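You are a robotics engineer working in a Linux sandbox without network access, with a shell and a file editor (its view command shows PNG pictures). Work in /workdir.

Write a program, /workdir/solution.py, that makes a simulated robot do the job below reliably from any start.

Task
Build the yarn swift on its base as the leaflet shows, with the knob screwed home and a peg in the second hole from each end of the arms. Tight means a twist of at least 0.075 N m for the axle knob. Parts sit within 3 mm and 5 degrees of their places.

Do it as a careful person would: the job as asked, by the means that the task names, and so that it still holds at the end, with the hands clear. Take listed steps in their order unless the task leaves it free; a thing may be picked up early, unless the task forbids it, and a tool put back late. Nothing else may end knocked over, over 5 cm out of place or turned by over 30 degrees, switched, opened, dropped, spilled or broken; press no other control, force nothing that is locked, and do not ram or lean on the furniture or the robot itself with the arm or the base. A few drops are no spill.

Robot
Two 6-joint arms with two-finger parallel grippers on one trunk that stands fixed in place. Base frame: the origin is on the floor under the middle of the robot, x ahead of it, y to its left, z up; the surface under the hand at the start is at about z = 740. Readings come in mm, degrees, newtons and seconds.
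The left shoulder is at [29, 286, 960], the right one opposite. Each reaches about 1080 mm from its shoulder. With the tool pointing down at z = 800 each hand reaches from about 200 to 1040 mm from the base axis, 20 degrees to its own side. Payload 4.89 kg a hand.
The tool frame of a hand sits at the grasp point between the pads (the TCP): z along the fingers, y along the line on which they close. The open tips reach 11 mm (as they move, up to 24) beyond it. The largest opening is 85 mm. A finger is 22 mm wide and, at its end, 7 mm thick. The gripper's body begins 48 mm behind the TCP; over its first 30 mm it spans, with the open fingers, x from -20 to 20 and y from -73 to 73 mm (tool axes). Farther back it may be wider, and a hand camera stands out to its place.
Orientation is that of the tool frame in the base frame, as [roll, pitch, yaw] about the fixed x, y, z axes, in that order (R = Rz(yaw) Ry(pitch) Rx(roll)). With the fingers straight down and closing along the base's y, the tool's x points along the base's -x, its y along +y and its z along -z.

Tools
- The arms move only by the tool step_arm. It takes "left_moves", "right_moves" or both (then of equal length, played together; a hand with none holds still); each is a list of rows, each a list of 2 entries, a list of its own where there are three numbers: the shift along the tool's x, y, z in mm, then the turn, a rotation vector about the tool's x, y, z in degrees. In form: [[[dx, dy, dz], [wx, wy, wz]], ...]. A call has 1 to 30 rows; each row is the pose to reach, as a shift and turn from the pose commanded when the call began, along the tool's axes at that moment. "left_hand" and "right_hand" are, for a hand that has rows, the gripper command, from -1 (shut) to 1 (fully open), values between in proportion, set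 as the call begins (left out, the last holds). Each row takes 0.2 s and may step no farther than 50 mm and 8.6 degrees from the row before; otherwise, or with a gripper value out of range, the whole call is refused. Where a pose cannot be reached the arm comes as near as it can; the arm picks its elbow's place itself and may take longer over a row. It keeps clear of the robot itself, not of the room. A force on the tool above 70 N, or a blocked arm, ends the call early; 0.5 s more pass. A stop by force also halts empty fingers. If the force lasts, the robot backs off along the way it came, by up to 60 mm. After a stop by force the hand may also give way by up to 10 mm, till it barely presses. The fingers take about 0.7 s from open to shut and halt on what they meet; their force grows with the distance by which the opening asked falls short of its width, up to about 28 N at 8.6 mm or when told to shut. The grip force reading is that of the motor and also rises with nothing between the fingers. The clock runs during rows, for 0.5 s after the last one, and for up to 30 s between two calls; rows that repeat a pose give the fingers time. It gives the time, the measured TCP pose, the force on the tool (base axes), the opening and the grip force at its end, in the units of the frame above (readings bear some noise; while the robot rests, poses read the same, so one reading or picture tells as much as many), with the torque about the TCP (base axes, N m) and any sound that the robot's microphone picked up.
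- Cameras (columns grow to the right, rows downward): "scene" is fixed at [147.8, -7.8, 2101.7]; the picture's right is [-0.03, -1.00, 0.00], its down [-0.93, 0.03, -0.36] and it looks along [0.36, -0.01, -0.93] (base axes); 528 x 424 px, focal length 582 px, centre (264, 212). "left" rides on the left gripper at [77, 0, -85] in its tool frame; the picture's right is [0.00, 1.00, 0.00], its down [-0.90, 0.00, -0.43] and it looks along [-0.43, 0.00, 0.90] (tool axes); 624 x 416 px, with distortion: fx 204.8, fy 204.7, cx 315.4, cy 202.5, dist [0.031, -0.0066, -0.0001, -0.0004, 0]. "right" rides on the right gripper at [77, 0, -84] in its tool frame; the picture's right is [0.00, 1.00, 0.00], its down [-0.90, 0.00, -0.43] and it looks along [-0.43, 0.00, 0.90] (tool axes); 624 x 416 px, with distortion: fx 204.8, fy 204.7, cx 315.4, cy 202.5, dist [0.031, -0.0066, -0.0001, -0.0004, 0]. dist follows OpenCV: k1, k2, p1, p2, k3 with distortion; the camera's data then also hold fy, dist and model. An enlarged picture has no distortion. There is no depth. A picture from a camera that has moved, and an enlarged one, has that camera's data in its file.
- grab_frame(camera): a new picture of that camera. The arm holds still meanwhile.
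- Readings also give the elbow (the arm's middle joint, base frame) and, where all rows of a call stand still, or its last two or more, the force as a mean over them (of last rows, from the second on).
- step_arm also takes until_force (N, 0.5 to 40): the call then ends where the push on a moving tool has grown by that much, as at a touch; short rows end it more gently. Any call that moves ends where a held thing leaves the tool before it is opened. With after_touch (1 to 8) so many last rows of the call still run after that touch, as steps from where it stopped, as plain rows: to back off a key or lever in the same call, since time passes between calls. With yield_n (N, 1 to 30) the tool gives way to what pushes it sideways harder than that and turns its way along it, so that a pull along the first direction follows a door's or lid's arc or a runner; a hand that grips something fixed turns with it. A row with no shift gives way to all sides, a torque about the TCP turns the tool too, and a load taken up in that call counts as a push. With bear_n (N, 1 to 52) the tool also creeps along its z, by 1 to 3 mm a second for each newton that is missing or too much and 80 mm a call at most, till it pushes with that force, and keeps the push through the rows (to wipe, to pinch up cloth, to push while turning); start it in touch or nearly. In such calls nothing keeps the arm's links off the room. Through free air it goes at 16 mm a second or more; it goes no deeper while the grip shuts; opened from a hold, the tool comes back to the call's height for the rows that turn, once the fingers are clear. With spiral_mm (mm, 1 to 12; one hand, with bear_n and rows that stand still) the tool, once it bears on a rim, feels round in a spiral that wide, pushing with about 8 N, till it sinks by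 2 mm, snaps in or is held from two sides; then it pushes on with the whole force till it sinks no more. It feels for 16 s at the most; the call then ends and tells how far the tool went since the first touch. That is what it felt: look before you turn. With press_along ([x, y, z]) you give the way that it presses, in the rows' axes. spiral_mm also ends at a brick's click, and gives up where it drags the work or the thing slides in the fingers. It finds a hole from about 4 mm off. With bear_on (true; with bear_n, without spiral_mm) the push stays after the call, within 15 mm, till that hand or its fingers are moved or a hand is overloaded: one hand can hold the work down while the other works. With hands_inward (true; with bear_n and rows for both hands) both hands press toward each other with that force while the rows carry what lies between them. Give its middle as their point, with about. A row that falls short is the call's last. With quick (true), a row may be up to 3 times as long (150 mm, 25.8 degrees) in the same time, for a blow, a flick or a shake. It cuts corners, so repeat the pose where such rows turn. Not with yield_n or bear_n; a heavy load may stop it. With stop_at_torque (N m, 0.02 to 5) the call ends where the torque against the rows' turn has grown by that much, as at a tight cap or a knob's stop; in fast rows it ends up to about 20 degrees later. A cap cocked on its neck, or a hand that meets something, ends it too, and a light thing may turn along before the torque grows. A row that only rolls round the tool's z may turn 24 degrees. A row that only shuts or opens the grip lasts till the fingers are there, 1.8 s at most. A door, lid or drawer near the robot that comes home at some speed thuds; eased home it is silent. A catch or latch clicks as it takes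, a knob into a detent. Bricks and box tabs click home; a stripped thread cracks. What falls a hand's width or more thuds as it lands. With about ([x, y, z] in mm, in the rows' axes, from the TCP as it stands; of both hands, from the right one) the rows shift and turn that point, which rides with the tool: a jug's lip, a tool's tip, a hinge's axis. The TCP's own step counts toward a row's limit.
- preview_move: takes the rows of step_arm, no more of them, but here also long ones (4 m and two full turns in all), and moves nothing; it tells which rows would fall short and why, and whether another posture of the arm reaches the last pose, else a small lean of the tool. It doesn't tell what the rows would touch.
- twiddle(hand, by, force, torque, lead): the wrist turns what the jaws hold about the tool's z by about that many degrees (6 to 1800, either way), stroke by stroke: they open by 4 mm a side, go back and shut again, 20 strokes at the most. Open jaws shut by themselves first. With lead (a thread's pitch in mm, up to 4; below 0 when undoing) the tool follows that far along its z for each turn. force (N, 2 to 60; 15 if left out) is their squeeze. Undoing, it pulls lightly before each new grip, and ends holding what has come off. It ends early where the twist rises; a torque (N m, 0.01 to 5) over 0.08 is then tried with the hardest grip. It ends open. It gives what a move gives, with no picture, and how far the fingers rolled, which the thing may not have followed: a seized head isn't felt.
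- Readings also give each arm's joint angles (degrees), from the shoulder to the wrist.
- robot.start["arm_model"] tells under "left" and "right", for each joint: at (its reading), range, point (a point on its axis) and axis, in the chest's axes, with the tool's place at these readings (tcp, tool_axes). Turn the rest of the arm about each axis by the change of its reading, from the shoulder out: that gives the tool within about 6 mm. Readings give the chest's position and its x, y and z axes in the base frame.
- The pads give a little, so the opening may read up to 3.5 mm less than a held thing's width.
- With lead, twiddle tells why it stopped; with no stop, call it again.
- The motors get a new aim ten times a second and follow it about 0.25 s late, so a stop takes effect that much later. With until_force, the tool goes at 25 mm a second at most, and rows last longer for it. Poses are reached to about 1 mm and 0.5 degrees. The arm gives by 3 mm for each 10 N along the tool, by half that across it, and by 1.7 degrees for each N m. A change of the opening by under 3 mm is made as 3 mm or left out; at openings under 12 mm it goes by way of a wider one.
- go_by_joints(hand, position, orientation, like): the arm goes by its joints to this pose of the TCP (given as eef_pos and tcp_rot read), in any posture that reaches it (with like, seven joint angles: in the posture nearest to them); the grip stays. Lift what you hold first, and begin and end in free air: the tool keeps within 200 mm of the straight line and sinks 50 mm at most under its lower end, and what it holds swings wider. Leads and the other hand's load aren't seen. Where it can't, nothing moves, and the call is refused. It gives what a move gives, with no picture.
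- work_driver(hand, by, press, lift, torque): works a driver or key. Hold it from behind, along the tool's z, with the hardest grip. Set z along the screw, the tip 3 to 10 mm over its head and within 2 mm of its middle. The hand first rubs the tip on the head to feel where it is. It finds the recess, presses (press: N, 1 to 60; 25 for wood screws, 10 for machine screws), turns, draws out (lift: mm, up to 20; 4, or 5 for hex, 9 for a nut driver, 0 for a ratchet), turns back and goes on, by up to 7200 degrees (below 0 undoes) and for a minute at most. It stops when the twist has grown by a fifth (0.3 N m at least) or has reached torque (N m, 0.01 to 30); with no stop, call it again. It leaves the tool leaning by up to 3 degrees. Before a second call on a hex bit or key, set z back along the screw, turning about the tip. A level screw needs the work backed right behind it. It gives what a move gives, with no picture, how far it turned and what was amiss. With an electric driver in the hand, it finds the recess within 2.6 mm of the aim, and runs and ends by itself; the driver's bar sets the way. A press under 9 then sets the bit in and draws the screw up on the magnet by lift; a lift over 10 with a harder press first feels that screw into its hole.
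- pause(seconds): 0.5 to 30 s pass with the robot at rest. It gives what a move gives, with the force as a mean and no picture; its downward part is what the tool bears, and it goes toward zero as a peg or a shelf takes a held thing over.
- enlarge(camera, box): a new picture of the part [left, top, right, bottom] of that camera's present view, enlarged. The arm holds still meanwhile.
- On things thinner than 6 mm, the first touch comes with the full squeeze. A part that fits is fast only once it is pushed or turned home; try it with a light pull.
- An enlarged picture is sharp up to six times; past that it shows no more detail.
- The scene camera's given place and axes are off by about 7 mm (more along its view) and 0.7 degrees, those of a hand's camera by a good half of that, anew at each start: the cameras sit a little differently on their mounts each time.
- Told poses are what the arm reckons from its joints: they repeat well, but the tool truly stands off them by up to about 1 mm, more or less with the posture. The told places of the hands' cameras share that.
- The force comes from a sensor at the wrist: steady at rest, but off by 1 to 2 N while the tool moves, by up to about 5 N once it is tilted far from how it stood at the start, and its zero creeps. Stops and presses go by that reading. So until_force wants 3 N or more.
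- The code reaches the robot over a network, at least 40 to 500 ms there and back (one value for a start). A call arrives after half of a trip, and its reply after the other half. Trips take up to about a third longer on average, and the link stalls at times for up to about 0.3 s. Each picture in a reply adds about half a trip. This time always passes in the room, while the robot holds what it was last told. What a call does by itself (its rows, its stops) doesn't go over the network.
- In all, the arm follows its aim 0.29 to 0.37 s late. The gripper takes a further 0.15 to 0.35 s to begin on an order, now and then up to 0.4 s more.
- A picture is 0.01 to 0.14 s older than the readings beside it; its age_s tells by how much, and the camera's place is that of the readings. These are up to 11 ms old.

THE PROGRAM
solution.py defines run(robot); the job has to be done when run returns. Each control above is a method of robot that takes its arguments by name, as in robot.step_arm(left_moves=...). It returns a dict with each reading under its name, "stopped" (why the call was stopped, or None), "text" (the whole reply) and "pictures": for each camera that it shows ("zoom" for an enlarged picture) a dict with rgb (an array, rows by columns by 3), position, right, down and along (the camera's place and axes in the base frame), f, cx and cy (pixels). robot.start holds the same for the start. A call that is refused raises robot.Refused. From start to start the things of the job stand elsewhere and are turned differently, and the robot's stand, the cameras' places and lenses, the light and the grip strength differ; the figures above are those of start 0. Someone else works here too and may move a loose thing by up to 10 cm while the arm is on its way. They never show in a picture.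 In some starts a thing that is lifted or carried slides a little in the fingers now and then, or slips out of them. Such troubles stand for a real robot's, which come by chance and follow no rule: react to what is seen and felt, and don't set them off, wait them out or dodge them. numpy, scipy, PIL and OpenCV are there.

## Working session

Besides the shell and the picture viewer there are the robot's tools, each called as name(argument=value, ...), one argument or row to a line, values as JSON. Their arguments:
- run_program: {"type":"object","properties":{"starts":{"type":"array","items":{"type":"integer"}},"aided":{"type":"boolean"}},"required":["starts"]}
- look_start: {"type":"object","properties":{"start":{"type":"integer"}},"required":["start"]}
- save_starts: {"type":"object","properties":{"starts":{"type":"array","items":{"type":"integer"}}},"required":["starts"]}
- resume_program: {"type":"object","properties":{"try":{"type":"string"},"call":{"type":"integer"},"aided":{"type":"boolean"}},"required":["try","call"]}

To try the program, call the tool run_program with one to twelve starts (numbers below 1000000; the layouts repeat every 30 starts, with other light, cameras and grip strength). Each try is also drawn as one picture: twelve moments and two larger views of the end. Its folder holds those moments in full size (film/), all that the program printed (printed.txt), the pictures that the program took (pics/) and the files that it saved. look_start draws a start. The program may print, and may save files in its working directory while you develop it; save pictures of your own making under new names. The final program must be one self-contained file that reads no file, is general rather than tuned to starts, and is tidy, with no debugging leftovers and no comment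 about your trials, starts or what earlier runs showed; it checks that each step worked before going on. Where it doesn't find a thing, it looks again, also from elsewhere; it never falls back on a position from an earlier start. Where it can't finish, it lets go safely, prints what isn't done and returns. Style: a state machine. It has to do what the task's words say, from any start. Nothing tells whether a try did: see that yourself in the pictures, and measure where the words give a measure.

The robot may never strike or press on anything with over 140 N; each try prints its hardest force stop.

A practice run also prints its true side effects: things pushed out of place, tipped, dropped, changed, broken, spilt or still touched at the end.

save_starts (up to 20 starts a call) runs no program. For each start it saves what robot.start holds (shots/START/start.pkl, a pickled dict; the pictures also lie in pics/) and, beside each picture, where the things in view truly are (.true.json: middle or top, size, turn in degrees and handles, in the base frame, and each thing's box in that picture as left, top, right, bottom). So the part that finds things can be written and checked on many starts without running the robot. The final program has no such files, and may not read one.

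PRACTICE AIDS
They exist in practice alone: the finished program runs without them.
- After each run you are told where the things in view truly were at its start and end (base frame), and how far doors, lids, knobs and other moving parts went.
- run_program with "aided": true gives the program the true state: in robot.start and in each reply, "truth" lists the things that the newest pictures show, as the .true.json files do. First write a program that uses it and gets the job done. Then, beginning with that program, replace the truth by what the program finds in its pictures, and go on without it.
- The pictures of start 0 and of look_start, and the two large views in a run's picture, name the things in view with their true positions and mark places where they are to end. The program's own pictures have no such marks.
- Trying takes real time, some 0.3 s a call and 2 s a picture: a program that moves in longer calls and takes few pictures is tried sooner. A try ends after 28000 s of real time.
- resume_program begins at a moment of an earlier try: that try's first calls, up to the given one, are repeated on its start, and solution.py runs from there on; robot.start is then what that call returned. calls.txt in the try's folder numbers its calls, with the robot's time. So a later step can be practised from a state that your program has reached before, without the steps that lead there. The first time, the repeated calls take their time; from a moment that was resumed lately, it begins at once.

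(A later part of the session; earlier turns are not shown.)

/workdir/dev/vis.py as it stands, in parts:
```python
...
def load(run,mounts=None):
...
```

```bash
cd /workdir && ls -la . src dev runs && cat src/a_geo.py
```

```text
.:
total 40
drwxr-xr-x  8 agent agent 4096 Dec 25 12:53 .
drwxr-xr-x 22 root  root  4096 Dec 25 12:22 ..
drwxr-xr-x  2 agent agent 4096 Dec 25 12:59 dev
drwxr-xr-x  2 agent agent 4096 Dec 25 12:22 pics
drwxr-xr-x 17 agent agent 4096 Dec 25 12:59 runs
drwxr-xr-x 22 agent agent 4096 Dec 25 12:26 shots
-rw-r--r--  1 agent agent 4401 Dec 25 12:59 solution.py
drwxr-xr-x  2 agent agent 4096 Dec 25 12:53 src
drwxr-xr-x  3 agent agent 4096 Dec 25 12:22 start0

dev:
total 72
drwxr-xr-x 2 agent agent 4096 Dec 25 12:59 .
drwxr-xr-x 8 agent agent 4096 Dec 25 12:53 ..
-rw-r--r-- 1 agent agent  947 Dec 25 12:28 e1.py
-rw-r--r-- 1 agent agent 1815 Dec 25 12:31 e2.py
-rw-r--r-- 1 agent agent  999 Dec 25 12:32 e3.py
-rw-r--r-- 1 agent agent 2044 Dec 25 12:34 e4.py
-rw-r--r-- 1 agent agent  187 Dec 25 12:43 e5.py
-rw-r--r-- 1 agent agent  854 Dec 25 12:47 e6.py
-rw-r--r-- 1 agent agent  651 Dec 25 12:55 e7.py
-rw-r--r-- 1 agent agent  853 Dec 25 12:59 e8.py
-rwxr-xr-x 1 agent agent   48 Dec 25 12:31 last.sh
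-rw-r--r-- 1 agent agent 3548 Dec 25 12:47 lib0.py
-rw-r--r-- 1 agent agent  889 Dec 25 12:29 mont.py
-rw-r--r-- 1 agent agent 1369 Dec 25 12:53 t1.py
-rw-r--r-- 1 agent agent 2360 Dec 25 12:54 t2.py
-rw-r--r-- 1 agent agent 2373 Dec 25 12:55 t3.py
-rw-r--r-- 1 agent agent  897 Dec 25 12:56 t4.py
-rw-r--r-- 1 agent agent 1520 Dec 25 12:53 vis.py

runs:
total 68
drwxr-xr-x 17 agent agent 4096 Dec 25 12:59 .
drwxr-xr-x  8 agent agent 4096 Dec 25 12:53 ..
drwxr-xr-x  4 agent agent 4096 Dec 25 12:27 002_start0
drwxr-xr-x  4 agent agent 4096 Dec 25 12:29 003_start0
drwxr-xr-x  4 agent agent 4096 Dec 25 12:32 004_start0
drwxr-xr-x  4 agent agent 4096 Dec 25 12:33 005_start0
drwxr-xr-x  4 agent agent 4096 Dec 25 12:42 006_start0
drwxr-xr-x  4 agent agent 4096 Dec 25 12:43 007_start0
drwxr-xr-x  4 agent agent 4096 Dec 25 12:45 008_start0
drwxr-xr-x  4 agent agent 4096 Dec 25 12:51 009_start0
drwxr-xr-x  4 agent agent 4096 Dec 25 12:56 010_start0
drwxr-xr-x  4 agent agent 4096 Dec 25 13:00 011_start33
drwxr-xr-x  4 agent agent 4096 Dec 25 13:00 011_start36
drwxr-xr-x  4 agent agent 4096 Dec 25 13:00 011_start37
drwxr-xr-x  4 agent agent 4096 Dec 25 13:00 011_start41
drwxr-xr-x  4 agent agent 4096 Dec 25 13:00 011_start44
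drwxr-xr-x  4 agent agent 4096 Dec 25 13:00 011_start45

src:
total 28
drwxr-xr-x 2 agent agent  4096 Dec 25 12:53 .
drwxr-xr-x 8 agent agent  4096 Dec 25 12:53 ..
-rw-r--r-- 1 agent agent 10283 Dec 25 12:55 a_geo.py
-rw-r--r-- 1 agent agent  7579 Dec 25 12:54 b_fit.py
"""Builds the yarn swift: cross foot, hub, two arms, knob, four pegs, four yarn rests.

The hand cameras find each part by its colour and outline and measure it by fitting its edges.
A state machine then fetches the part, measures it in the fingers, sets it in place by touch
and looks whether it sits right. Lengths are in mm and angles in degrees.
"""
import itertools

import cv2
import numpy as np
from scipy.spatial.transform import Rotation

X, Y, Z = np.eye(3)
FLAT = np.array([1.0, 1.0, 0.0])


# ---------------------------------------------------------------- geometry

def norm(v):
    return float(np.linalg.norm(v))


def unit(v):
    return v / max(norm(v), 1e-9)


def turn(axis, angle):
    return cv2.Rodrigues(np.radians(angle) * np.asarray(axis, float))[0]


def turn_of(R):
    """The rotation vector of R."""
    return Rotation.from_matrix(R).as_rotvec(degrees=True)


def heading(angle):
    return np.array([np.cos(np.radians(angle)), np.sin(np.radians(angle)), 0.0])


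def bearing(v):
    return float(np.degrees(np.arctan2(v[1], v[0])))


def wrap(angle, period=360.0):
    return (angle + period / 2) % period - period / 2


def angle_between(a, b):
    return float(np.degrees(np.arccos(np.clip(unit(a) @ unit(b), -1, 1))))


def swing(a, b):
    """The least rotation that takes direction a to direction b."""
    axis = np.cross(a, b)
    if norm(axis) < 1e-6:
        axis = np.cross(a, X if abs(unit(a)[0]) < 0.9 else Y)
    return turn(unit(axis), angle_between(a, b))


def tool_down(yaw, tilt=0.0):
    """Fingers down with the camera behind them as seen along yaw; tilt lifts the camera over them."""
    return turn(Z, yaw) @ np.diag([-1.0, 1.0, -1.0]) @ turn(Y, tilt)


class Pose:
    def __init__(self, p=(0, 0, 0), R=None):
        self.p = np.array(p, float)
        self.R = np.eye(3) if R is None else np.array(R, float)

    def __matmul__(self, other):
        return Pose(self.p + self.R @ other.p, self.R @ other.R)

    def __call__(self, points):
        return np.asarray(points, float) @ self.R.T + self.p

    def local(self, points):
        return (np.asarray(points, float) - self.p) @ self.R

    def inv(self):
        return Pose(-self.R.T @ self.p, self.R.T)

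    def moved(self, shift):
        return Pose(self.p + shift, self.R)

    @property
    def axis(self):
        return self.R[:, 2]

    @property
    def yaw(self):
        return bearing(self.R[:, 0])


class Shape:
    """A rigid thing as boxes and cylinders about its z axis, with sample points on its edges."""

    def __init__(self):
        self.boxes, self.cylinders, self.limbs = [], [], []
        self.edges = np.zeros((0, 4, 3))
        self.skin = np.zeros((0, 3))

    def add_edges(self, points, tangents, face_a, face_b):
        block = np.stack(np.broadcast_arrays(points, tangents, face_a, face_b), axis=1)
        self.edges = np.concatenate([self.edges, block])

    def line(self, a, b, face_a, face_b, pitch=5.0):
        a, b = np.array(a, float), np.array(b, float)
        n = max(2, int(round(norm(b - a) / pitch)))
        along = (np.arange(n)[:, None] + 0.5) / n
        self.add_edges(a + along * (b - a), unit(b - a), unit(np.array(face_a, float)), unit(np.array(face_b, float)))

    def circle(self, radius, z, face_a, face_b, x=0.0, pitch=2.2):
        """Faces are given as (outward, upward) parts of their normals."""
        n = max(12, int(2 * np.pi * radius / pitch))
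        a = np.arange(n) * 2 * np.pi / n
        out = np.stack([np.cos(a), np.sin(a), 0 * a], axis=1)
        faces = [(r * out + up * Z) / np.hypot(r, up) for r, up in (face_a, face_b)]
        self.add_edges(radius * out + [x, 0, z], np.cross(Z, out), *faces)

    def hole(self, radius, chamfer, z, up, x=0.0):
        self.circle(radius + chamfer, z, (0, up), (0, up), x, pitch=1.8)
        self.circle(radius, z - up * chamfer, (-1, up), (-1, up), x, pitch=1.8)

    def box(self, low, high):
        low, high = np.array(low, float), np.array(high, float)
        self.boxes.append((low, high))
        counts = np.ceil((high - low) / 5).astype(int) + 1
        grid = np.stack(np.meshgrid(*map(np.linspace, low, high, counts)), axis=-1).reshape(-1, 3)
        outer = (np.isclose(grid, low) | np.isclose(grid, high)).any(axis=1)
        self.skin = np.concatenate([self.skin, grid[outer]])
        return self

    def cylinder(self, radius, z0, z1):
        self.cylinders.append((radius, z0, z1))
        self.limbs.append((radius, z0, z1))
        a = np.linspace(0, 2 * np.pi, max(8, int(radius * 1.5)), endpoint=False)
        for z in np.linspace(z0, z1, int(np.ceil((z1 - z0) / 5)) + 1):
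            ring = np.stack([radius * np.cos(a), radius * np.sin(a), z + 0 * a], axis=1)
            self.skin = np.concatenate([self.skin, ring])
        return self

    def outline(self, eye):
        """Points and tangents of the edges that face the eye, all in the shape's own frame."""
        points, tangents, face_a, face_b = self.edges.transpose(1, 0, 2)
        sight = eye - points
        sight /= np.linalg.norm(sight, axis=1, keepdims=True)
        facing = np.maximum((sight * face_a).sum(axis=1), (sight * face_b).sum(axis=1)) > 0.08
        points, tangents = [points[facing]], [tangents[facing]]
        away = np.hypot(eye[0], eye[1])
        for radius, z0, z1 in self.limbs:
            if away > 1.5 * radius:
                z = np.arange(z0 + 1.2, z1 - 1, 2.4)
                for side in (-1, 1):
                    out = heading(bearing(eye) + side * np.degrees(np.arccos(radius / away)))
                    points.append(radius * out + z[:, None] * Z)
                    tangents.append(np.tile(Z, (len(z), 1)))
        return np.concatenate(points), np.concatenate(tangents)

    def hides(self, eye, points, margin):
        """Which points lie behind the shape, grown by margin, as seen from the eye."""
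        ray = points - eye
        ray[np.abs(ray) < 1e-9] = 1e-9
        hidden = np.zeros(len(points), bool)
        for low, high in self.boxes:
            a, b = (low - margin - eye) / ray, (high + margin - eye) / ray
            enter, leave = np.minimum(a, b).max(axis=1), np.maximum(a, b).min(axis=1)
            hidden |= (enter < leave) & (enter < 1) & (leave > 0)
        for radius, z0, z1 in self.cylinders:
            a, b = (z0 - margin - eye[2]) / ray[:, 2], (z1 + margin - eye[2]) / ray[:, 2]
            square = (ray[:, :2] ** 2).sum(axis=1)
            middle = -(ray[:, :2] @ eye[:2]) / square
            half = middle ** 2 - (eye[:2] @ eye[:2] - (radius + margin) ** 2) / square
            root = np.sqrt(np.maximum(half, 0))
            enter, leave = np.maximum(np.minimum(a, b), middle - root), np.minimum(np.maximum(a, b), middle + root)
            hidden |= (half > 0) & (enter < leave) & (enter < 1) & (leave > 0)
        return hidden

    def distance(self, points):
        """Signed distance of points from the shape's surface."""
        best = np.full(len(points), np.inf)
        offsets = [np.maximum(low - points, points - high) for low, high in self.boxes]
        for radius, z0, z1 in self.cylinders:
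            offsets.append(np.stack([np.hypot(points[:, 0], points[:, 1]) - radius,
                                     np.maximum(z0 - points[:, 2], points[:, 2] - z1)], axis=1))
        for d in offsets:
            best = np.minimum(best, np.linalg.norm(np.maximum(d, 0), axis=1) + np.minimum(d.max(axis=1), 0))
        return best


def lap_bar(length, width, height, notch, up, holes=(), bevel=2.0):
    """A bar along x with a half-lap notch that opens to the side `up`; holes are (x, bore, chamfer)."""
    shape = Shape()
    l, w, h, n = length / 2, width / 2, height / 2 * up, notch / 2
    shape.box([-n, -w, min(0, -h)], [n, w, max(0, -h)])
    for s in (-1, 1):
        shape.box([min(s * n, s * l), -w, -abs(h)], [max(s * n, s * l), w, abs(h)])
        shape.line([-l, s * w, -h], [l, s * w, -h], s * Y, -up * Z)
        shape.line([-n, s * w, 0], [n, s * w, 0], s * Y, up * Z, pitch=3)
        shape.line([s * (n + bevel), -w, h], [s * (n + bevel), w, h], up * Z, up * Z, pitch=3)
        shape.line([s * n, -w, h - up * bevel], [s * n, w, h - up * bevel], up * Z - s * X, -s * X, pitch=3)
        for t in (-1, 1):
            shape.line([t * (n + bevel), s * w, h], [t * l, s * w, h], s * Y, up * Z)
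            shape.line([s * l, -w, t * h], [s * l, w, t * h], s * X, t * up * Z, pitch=3)
            shape.line([s * l, t * w, -h], [s * l, t * w, h], s * X, t * Y, pitch=4)
            shape.line([s * n, t * w, 0], [s * n, t * w, h - up * bevel], t * Y, t * Y, pitch=3)
    for x, bore, chamfer in holes:
        shape.hole(bore, chamfer, h if x else 0, up, x)
        shape.hole(bore, chamfer, -h, -up, x)
    return shape


def bored_disc(radius, height, bore, chamfer=1.0):
    shape = Shape().cylinder(radius, -height / 2, height / 2)
    for up in (-1, 1):
        shape.circle(radius - chamfer, up * height / 2, (0, up), (0, up))
        shape.circle(radius, up * (height / 2 - chamfer), (1, up), (1, 0))
        shape.hole(bore, chamfer, up * height / 2, up)
    return shape


def base_shape():
    shape = lap_bar(260, 45, 24, 46, 1).cylinder(4, 0, 77)
    shape.circle(3, 80, (0, 1), (0, 1), pitch=0.8)
    return shape


def knob_shape():
    shape = Shape().cylinder(16, -4, 6).cylinder(9, -10, -4)
    shape.cylinders.append((14.5, 6, 10))
    shape.circle(14, 10, (0, 1), (1, 1))
    shape.circle(16, 6, (1, 1), (1, 0))
    shape.circle(16, -3.8, (1, 0), (0, -1))
    shape.circle(8.5, -10, (1, -1), (0, -1))
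    shape.hole(3.4, 0.8, -10, -1)
    return shape


def peg_shape():
    shape = Shape().cylinder(7, -39, 52).cylinder(4, -55, -39)
    shape.cylinders.append((5.5, 52, 56))
    shape.circle(4.05, 56, (0, 1), (1, 1), pitch=1.2)
    shape.circle(7, -39, (1, 0), (0, -1), pitch=1.2)
    shape.circle(3, -56, (1, -1), (0, -1), pitch=1.2)
    return shape


ARM_HOLES = (70, 100, 130, 160)
SHAPES = {
    "base": base_shape(),
    "foot": lap_bar(260, 45, 24, 46, -1, [(0, 4.2, 0.8)]),
    "hub": bored_disc(24, 35, 4.5),
    "arm": lap_bar(360, 32, 20, 33, 1, [(0, 4.5, 1)] + [(s * x, 4.15, 0.8) for x in ARM_HOLES for s in (-1, 1)]),
    "knob": knob_shape(),
    "peg": peg_shape(),
    "rest": bored_disc(19, 14, 7.5),
}
```

```bash
cd /workdir && cat src/b_fit.py && cat dev/lib0.py && cat dev/vis.py && cat dev/mont.py && cat dev/e8.py
```

```text
# ---------------------------------------------------------------- pictures and edge fitting

class View:
    """A picture of a hand camera. The mount is that camera's true pose in its told frame."""

    def __init__(self, picture, tool, opening, mount):
        rgb = picture["rgb"]
        self.f, self.centre = float(picture["f"]), np.array([picture["cx"], picture["cy"]]) - 0.5
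        if picture.get("dist") is not None:
            lens = np.array([[self.f, 0, self.centre[0]], [0, picture.get("fy", self.f), self.centre[1]], [0, 0, 1]])
            ideal = lens.copy()
            ideal[1, 1] = self.f
            rgb = cv2.undistort(rgb, lens, np.array(picture["dist"], float), None, ideal)
        self.rgb = rgb.astype(np.float32)
        self.tone = cv2.GaussianBlur(np.log(self.rgb + 40), (0, 0), 0.7)
        self.size = np.array(rgb.shape[1::-1])
        axes = np.column_stack([picture["right"], picture["down"], picture["along"]])
        self.told = Pose(picture["position"], Rotation.from_matrix(axes).as_matrix())
        self.tool, self.opening, self.mount = tool, opening, mount
        self.blockers = []

    @property
    def camera(self):
        return self.told @ self.mount

    def project(self, points):
        q = self.camera.local(points)
        return self.f * q[..., :2] / np.maximum(q[..., 2:], 1e-3) + self.centre

    def ray(self, pixel):
        return self.camera.R @ unit(np.append((np.asarray(pixel) - self.centre) / self.f, 1))

    def shows(self, points, others=(), border=3):
        """Which points lie in the picture, hidden neither by the hand nor by the other things."""
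        pixels = self.project(points)
        seen = ((pixels > border) & (pixels < self.size - 1 - border)).all(axis=1)
        eye = self.camera.p
        points = points + 2.5 * (eye - points) / np.linalg.norm(eye - points, axis=1, keepdims=True)
        for shape, pose, margin in itertools.chain(self.blockers, ((s, p, -0.3) for s, p in others)):
            seen[seen] = ~shape.hides(pose.local(eye), pose.local(points[seen]), margin)
        return seen

    def sample(self, image, pixels):
        pixels = pixels.astype(np.float32)
        return cv2.remap(image, pixels[..., 0], pixels[..., 1], cv2.INTER_LINEAR, borderMode=cv2.BORDER_REPLICATE)


class EdgeSearch:
    """The edges that a picture shows near the outline of a shape in a supposed pose."""

    KEPT = 5

    def __init__(self, view, shape, pose, reach, others):
        self.view = view
        points, tangents = shape.outline(pose.local(view.camera.p))
        seen = view.shows(pose(points), [(shape, pose), *others])
        points, tangents = points[seen], tangents[seen]
        self.scale = view.f / np.maximum(view.camera.local(pose(points))[:, 2], 20)
        pixels = view.project(pose(points))
        along = view.project(pose(points + 0.1 * tangents)) - pixels
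        length = np.linalg.norm(along, axis=1)
        plain = length > 0.025 * self.scale
        self.points, self.pixels, self.scale = points[plain], pixels[plain], self.scale[plain]
        along = along[plain] / length[plain, None]
        self.normals = along[:, ::-1] * [1, -1]
        self.offsets = self.weights = np.zeros((0, self.KEPT))
        if len(self.points):
            self.find_edges(along, reach)

    def find_edges(self, along, reach):
        span = int(np.clip(reach * np.median(self.scale), 4, 70)) + 2
        steps = np.arange(-span, span + 1)
        sideways = np.linspace(-1, 1, 5)[:, None] * np.clip(0.9 * self.scale, 1, 4)
        grid = self.pixels[:, None] + steps[:, None] * self.normals[:, None]
        profile = np.mean([self.view.sample(self.view.tone, grid + (s[:, None] * along)[:, None]) for s in sideways], axis=0)
        slope = np.linalg.norm(profile[:, 2:] - profile[:, :-2], axis=2) / 2
        floor = 2.2 * np.percentile(slope, 30) + 0.003
        left, middle, right = slope[:, :-2], slope[:, 1:-1], slope[:, 2:]
        peaks = np.where((middle > left) & (middle >= right) & (middle > floor), middle, 0)
        best = np.argsort(-peaks, axis=1)[:, :self.KEPT]
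        left, middle, right, peaks = (np.take_along_axis(a, best, axis=1) for a in (left, middle, right, peaks))
        self.offsets = steps[2:-2][best] + np.clip(0.5 * (right - left) / np.maximum(2 * middle - left - right, 1e-9), -1, 1)
        self.weights = np.maximum(peaks - 0.7 * floor, 0) / (peaks + 0.035)

    def misfit(self, pose, width):
        """For each point: how far it is off the edges within width of it (pixels), and their weight."""
        shift = ((self.view.project(pose(self.points)) - self.pixels) * self.normals).sum(axis=1)
        gaps = shift[:, None] - self.offsets
        weights = self.weights * np.exp(-0.5 * (gaps / np.maximum(width * self.scale, 0.6)[:, None]) ** 2)
        total = weights.sum(axis=1)
        return (weights * gaps).sum(axis=1) / (total + 1e-9), total / (total + 0.15)

    def slopes(self, pose):
        """How the misfit changes with the shape's pose (base frame) and with the camera's mount."""
        camera, world = self.view.camera, pose(self.points)
        q = camera.local(world)
        g = np.column_stack([self.normals, -(self.normals * q[:, :2]).sum(axis=1) / q[:, 2]]) * self.view.f / q[:, 2:]
        w = g @ camera.R.T
        return np.hstack([w, np.radians(np.cross(world - pose.p, w)), -g, np.radians(np.cross(g, q))])


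class Fit:
    """A pose, the share of its outline that lies on edges, and how many outline points were in view."""

    def __init__(self, pose, score, points):
        self.pose, self.score, self.points = pose, score, points


def fit_pose(views, shape, guess, spread, reach=4.0, others=(), frame=None, calibrate=False):
    """Fits a shape to the edges in the views. spread: how far it may be off the guess, in shift
    and turn along the axes of frame. With calibrate, the views' camera mount is fitted as well."""
    frame = np.eye(3) if frame is None else frame
    prior = np.zeros((12, 12))
    prior[:6, :6] = np.kron(np.eye(2), frame.T) / np.array(spread, float)[:, None]
    prior[6:, 6:] = np.diag(1 / np.array([4, 4, 4, 0.5, 0.5, 0.5]))
    pose, mount, free = guess, views[0].mount, 12 if calibrate else 6
    while True:
        searches = [EdgeSearch(view, shape, pose, max(1.6 * reach, 1.5), others) for view in views]
        searches = [search for search in searches if len(search.points)]
        if not searches:
            return Fit(guess, 0.0, 0)
        for width in np.repeat(np.maximum(reach * np.array([0.6, 0.4, 0.25]), 0.2), 3):
            off = np.concatenate([pose.p - guess.p, turn_of(pose.R @ guess.R.T), mount.p, turn_of(mount.R)])
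            normal, pull = prior.T @ prior, prior.T @ prior @ off
            for search in searches:
                gaps, weights = search.misfit(pose, width)
                weights = weights / (np.maximum(width * search.scale, 0.6) * 2.5) ** 2
                slopes = search.slopes(pose)
                normal, pull = normal + slopes.T @ (slopes * weights[:, None]), pull + slopes.T @ (weights * gaps)
            step = -np.linalg.solve(normal[:free, :free], pull[:free])
            pose = Pose(pose.p + step[:3], turn(step[3:6], 1) @ pose.R)
            if calibrate:
                moved = mount @ Pose(step[6:9], turn(step[9:], 1))
                mount.p, mount.R = moved.p, moved.R
        if reach <= 1.0:
            support = np.concatenate([search.misfit(pose, 0.3)[1] for search in searches])
            return Fit(pose, float(support.mean()), len(support))
        reach = max(reach * 0.4, 0.8)
import numpy as np, pickle, time
from scipy.spatial.transform import Rotation as Rot
np.set_printoptions(precision=2,suppress=True,linewidth=200)
def down(yaw,pitch=0.0):
    return Rot.from_euler('z',yaw,degrees=True).as_matrix()@np.diag([-1.,1,-1])@Rot.from_euler('y',pitch,degrees=True).as_matrix()
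def G(w): return w/42.5-1
def ext(w): return np.sqrt(57.15**2-(w/2-5.5)**2)-33
def U(a): return np.array([np.cos(np.radians(a)),np.sin(np.radians(a)),0])
Z=np.array([0,0,1.])
class Bot:
    def __init__(s,robot):
        s.r=robot; s.last=dict(robot.start); s.shots=[]; s.cmd={h:s.pose(h) for h in('left','right')}; s.quiet=False
    def upd(s,r):
        s.last.update(r); return r
    def sync(s,h): s.cmd[h]=s.pose(h)
    def pose(s,h):
        return np.array(s.last[h+'_eef_pos'],float),Rot.from_euler('xyz',s.last[h+'_tcp_rot'],degrees=True).as_matrix()
    def rep(s,h,w,r):
        print(w,r[h+'_eef_pos'],r[h+'_tcp_rot'],'F',r[h+'_ft_force'],'T',r[h+'_wrist_torque'],'op',r[h+'_opening'],(r['stopped'] or '')[:200],[l for l in r['text'].split('\n') if not l.startswith(('left','right','chest','clock','stopped'))])
    def go(s,h,p,R=None,step=40,turn=8,grip=None,say=False,**kw):
        p=np.array(p,float)
        while True:
            p0,R0=s.cmd[h]
            if R is None:R=R0
            d=R0.T@(p-p0); w=np.degrees(Rot.from_matrix(R0.T@R).as_rotvec())
            n=int(max(1,np.ceil(np.linalg.norm(d)/step),np.ceil(np.linalg.norm(w)/turn)));m=min(n,30)
            a={h+'_moves':[[list(d*i/n),list(w*i/n)] for i in range(1,m+1)]}
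            if grip is not None:a[h+'_hand']=grip
            r=s.upd(s.r.step_arm(**a,**kw))
            s.cmd[h]=(p0+R0@d*m/n,R0@Rot.from_rotvec(w*m/n,degrees=True).as_matrix())
            if r['stopped'] or 'bear_n' in kw: s.sync(h)
            if n<=30 or r['stopped']: break
        q,Q=s.pose(h)
        if kw or say or r['stopped'] or np.linalg.norm(q-p)>2: s.rep(h,'go %s'%p,r)
        return r
    def still(s,h,n=1,grip=None,say=True,**kw):
        a={h+'_moves':[[[0,0,0],[0,0,0]]]*n}
        if grip is not None:a[h+'_hand']=grip
        r=s.upd(s.r.step_arm(**a,**kw))
        if kw: s.sync(h)
        if say:s.rep(h,'still',r)
        return r
    def shot(s,h,box=None,tag=''):
        r=s.upd(s.r.grab_frame(camera=h) if box is None else s.r.enlarge(camera=h,box=[int(b) for b in box]))
        pic=dict(r['pictures'][h if box is None else 'zoom'])
        if h!='scene': pic['pose']=s.pose(h); pic['opening']=s.last[h+'_opening']
        pic['hand']=h;pic['tag']=tag;pic['truth']=r.get('truth');pic['box']=box
        s.shots.append(pic); return pic
    def truth(s): return s.r.grab_frame(camera='scene')['truth']
    def proj(s,h,P):
        p,R=s.pose(h); q=R.T@(np.array(P)-p)-[77,0,-84.5]
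        a=np.radians(25.5); c=np.array([q[1],q@[-np.cos(a),0,-np.sin(a)],q@[-np.sin(a),0,np.cos(a)]])
        return 204.8*c[:2]/c[2]+[315.4,202.5],c[2]
    def zoom(s,h,P,k,tag=''):
        (u,v),z=s.proj(h,P); w,hh=312/k,208/k
        u=np.clip(u,w,624-w);v=np.clip(v,hh,416-hh)
        return s.shot(h,[u-w,v-hh,u+w,v+hh],tag)
    def save(s): pickle.dump(s.shots,open('shots.pkl','wb'))
def thing(T,name,i=0): return [t for t in T if t['name']==name][i]
CAMP=np.array([77,0,-84.5])
def view(b,h,P,yaw,dist,lean=0,off=0):
    """camera at dist from P, line of sight leaning by lean toward yaw, P off degrees above the optical axis"""
    R=down(yaw,25.5-lean-off)
    los=U(yaw)*np.sin(np.radians(lean))-Z*np.cos(np.radians(lean))
    return b.go(h,np.array(P)-los*dist-R@CAMP,R)
import sys,pickle,glob,time
sys.path.insert(0,'/workdir/dev')
from mont import mont
from PIL import Image
for f in sorted(glob.glob('/workdir/src/*.py')): exec(compile(open(f).read(),f,'exec'))
np.set_printoptions(precision=2,suppress=True,linewidth=200)
def load(run,mounts=None):
    S=pickle.load(open(glob.glob('/workdir/runs/%s*/shots.pkl'%run)[0],'rb'))
    mounts=mounts or {'left':Pose(),'right':Pose()}
    V=[]
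    for s in S:
        if s['hand']=='scene': V.append(None);continue
        v=View(s,Pose(*s['pose']),s.get('opening',85),mounts[s['hand']]);v.tag=s['tag'];v.truth=s.get('truth');v.hand=s['hand']
        if 'gripper_shape' in globals(): v.blockers=[(gripper_shape(v.opening),v.tool,1.5)]
        V.append(v)
    return V,mounts
def overlay(v,items,k=2,crop=None,others=()):
    im=cv2.resize(np.clip(v.rgb,0,255).astype(np.uint8),None,fx=k,fy=k,interpolation=cv2.INTER_CUBIC)
    allp=[]
    for shape,pose in items:
        s=EdgeSearch(v,shape,pose,1.5,others)
        if not len(s.points): continue
        g,w=s.misfit(pose,0.3)
        for p,ww in zip((s.pixels+0.5)*k-0.5,w):
            cv2.circle(im,(int(round(p[0]*16)),int(round(p[1]*16))),20,(0,255,0) if ww>0.4 else (255,0,0),-1,cv2.LINE_AA,4);allp.append(p)
    im=Image.fromarray(im)
    if crop is not None:
        P,w,h=crop;c=(v.project(np.array(P,float))+0.5)*k
        im=im.crop((int(c[0]-w/2),int(c[1]-h/2),int(c[0]+w/2),int(c[1]+h/2)))
    return im
def ps(p): return '%s yaw %.2f ax %s'%(p.p,p.yaw,np.degrees(p.axis[:2]))
import sys,pickle,glob
from PIL import Image,ImageDraw
def mont(ims,cols=3,out='/tmp/a.png',labels=None,scale=1.0):
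    w=int(max(i.width for i in ims)*scale);h=int(max(i.height for i in ims)*scale)
    rows=(len(ims)+cols-1)//cols
    M=Image.new('RGB',(w*cols,h*rows))
    for k,i in enumerate(ims):
        i=i.resize((int(i.width*scale),int(i.height*scale)),Image.LANCZOS) if scale!=1 else i.copy()
        if labels: ImageDraw.Draw(i).text((4,4),str(labels[k]),fill=(255,255,0))
        M.paste(i,((k%cols)*w,(k//cols)*h))
    M.save(out)
if __name__=='__main__':
    S=pickle.load(open(sys.argv[1]+'/shots.pkl','rb'))
    idx=eval(sys.argv[2]) if len(sys.argv)>2 else range(len(S))
    mont([Image.fromarray(S[i]['rgb']) for i in idx],int(sys.argv[3]) if len(sys.argv)>3 else 3,labels=['%d %s'%(i,S[i].get('tag','')) for i in idx],scale=float(sys.argv[4]) if len(sys.argv)>4 else 1)
def run(robot):
    b=Bot(robot);b.rep=lambda *a:None
    for h in('left','right'):
        p=dict(robot.start['pictures'][h]);p.update(pose=b.pose(h),hand=h,tag='start',truth=robot.start['truth'],opening=85);b.shots.append(p)
    b.go('left',[480,480,1060],down(0));b.go('right',[480,-480,1060],down(0))
    T=b.truth()+robot.start['truth']
    B=np.array(thing(T,'swift base')['centre'])*[1,1,0]+Z*770
    for h,s in(('left',1),('right',-1)):
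        P=B+[-20,330*s,-10]
        view(b,h,P,0,360,5,15);b.shot(h,tag='wide');b.zoom(h,P,1.5,'side')
        view(b,h,P,50*s,320,25,15);b.zoom(h,P,1.5,'side2')
        for yaw,lean in ((0,12),(75,15),(-75,15),(0,38)):
            view(b,h,B,yaw-35*s,260,lean,12); b.zoom(h,B,2,'base')
        b.go(h,[480,480*s,1060],down(0))
    b.shots[0]['truth']=T+[t for s in b.shots for t in s['truth']]
    b.save()
```

View /workdir/start0/pics/000_scene.png

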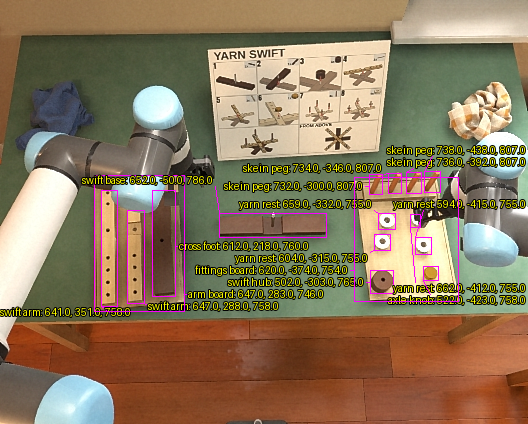

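```bash
cd /workdir && python dev/mont.py runs/011_start44 "[0,1,2,3,4,5,9,10,11,12,13,15]" 3 0.9 && python - <<'E'
import pickle
S=pickle.load(open('/workdir/runs/011_start44/shots.pkl','rb'))
seen=set()
for t in S[0]['truth']:
    k=(t['name'],tuple(round(x) for x in t['centre']))
    if k in seen: continue
    seen.add(k);print({a:b for a,b in t.items() if a not in('box','boxes')})
E
nproc; free -g; python -c "import cv2,numpy,scipy;print(cv2.__version__,numpy.__version__,scipy.__version__)"
```

```text
{'name': 'cross foot', 'centre': [798.0, 173.0, 762.0], 'size': [260.0, 45.0, 24.0], 'yaw': 168.0, 'tilt': 3, 'foot_top_z': [747.0, 776.0]}
{'name': 'swift hub', 'centre': [676.0, -389.0, 765.0], 'size': [48.0, 48.0, 35.0], 'yaw': -39.0, 'tilt': 0, 'foot_top_z': [748.0, 783.0]}
{'name': 'swift arm', 'centre': [794.0, 269.0, 758.0], 'size': [360.0, 32.0, 20.0], 'yaw': 1.0, 'tilt': 0, 'foot_top_z': [748.0, 768.0]}
{'name': 'swift arm', 'centre': [793.0, 332.0, 758.0], 'size': [360.0, 32.0, 20.0], 'yaw': 1.0, 'tilt': 180, 'foot_top_z': [748.0, 768.0]}
{'name': 'skein peg', 'centre': [892.0, -331.0, 807.0], 'size': [14.0, 14.0, 112.0], 'yaw': -83.0, 'tilt': 0, 'foot_top_z': [751.0, 863.0]}
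{'name': 'yarn rest', 'centre': [753.0, -376.0, 755.0], 'size': [38.0, 38.0, 14.0], 'yaw': -83.0, 'tilt': 0, 'foot_top_z': [748.0, 762.0]}
{'name': 'skein peg', 'centre': [897.0, -377.0, 807.0], 'size': [14.0, 14.0, 112.0], 'yaw': -83.0, 'tilt': 0, 'foot_top_z': [751.0, 863.0]}
{'name': 'yarn rest', 'centre': [762.0, -456.0, 755.0], 'size': [38.0, 38.0, 14.0], 'yaw': -83.0, 'tilt': 0, 'foot_top_z': [748.0, 762.0]}
{'name': 'skein peg', 'centre': [902.0, -422.0, 807.0], 'size': [14.0, 14.0, 112.0], 'yaw': -83.0, 'tilt': 0, 'foot_top_z': [751.0, 863.0]}
{'name': 'yarn rest', 'centre': [827.0, -328.0, 755.0], 'size': [38.0, 38.0, 14.0], 'yaw': 99.0, 'tilt': 0, 'foot_top_z': [748.0, 762.0]}
{'name': 'skein peg', 'centre': [907.0, -468.0, 807.0], 'size': [14.0, 14.0, 112.0], 'yaw': -83.0, 'tilt': 0, 'foot_top_z': [751.0, 863.0]}
{'name': 'yarn rest', 'centre': [829.0, -448.0, 755.0], 'size': [38.0, 38.0, 14.0], 'yaw': -83.0, 'tilt': 0, 'foot_top_z': [748.0, 762.0]}
{'name': 'axle knob', 'centre': [684.0, -454.0, 758.0], 'size': [32.0, 32.0, 20.0], 'yaw': 13.0, 'tilt': 0, 'foot_top_z': [748.0, 768.0]}
{'name': 'arm board', 'centre': [794.0, 264.0, 746.0], 'size': [210.0, 380.0, 12.0], 'yaw': -89.0, 'tilt': 0, 'foot_top_z': [740.0, 752.0]}
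{'name': 'fittings board', 'centre': [785.0, -413.0, 754.0], 'size': [210.0, 310.0, 28.0], 'yaw': -83.0, 'tilt': 0, 'foot_top_z': [740.0, 768.0]}
{'name': 'swift base', 'centre': [802.0, -100.0, 786.0], 'size': [260.0, 45.0, 92.0], 'yaw': -90.0, 'tilt': 0, 'foot_top_z': [740.0, 832.0]}
{'name': 'swift leaflet', 'centre': [1120.0, -148.0, 873.0], 'size': [420.0, 193.0, 265.0], 'yaw': -91.0, 'tilt': 0, 'foot_top_z': [740.0, 1005.0]}
2
               total        used        free      shared  buff/cache   available
Mem:               3           0           3           0           0           3
Swap:              0           0           0
4.12.0 2.3.5 1.16.1
```

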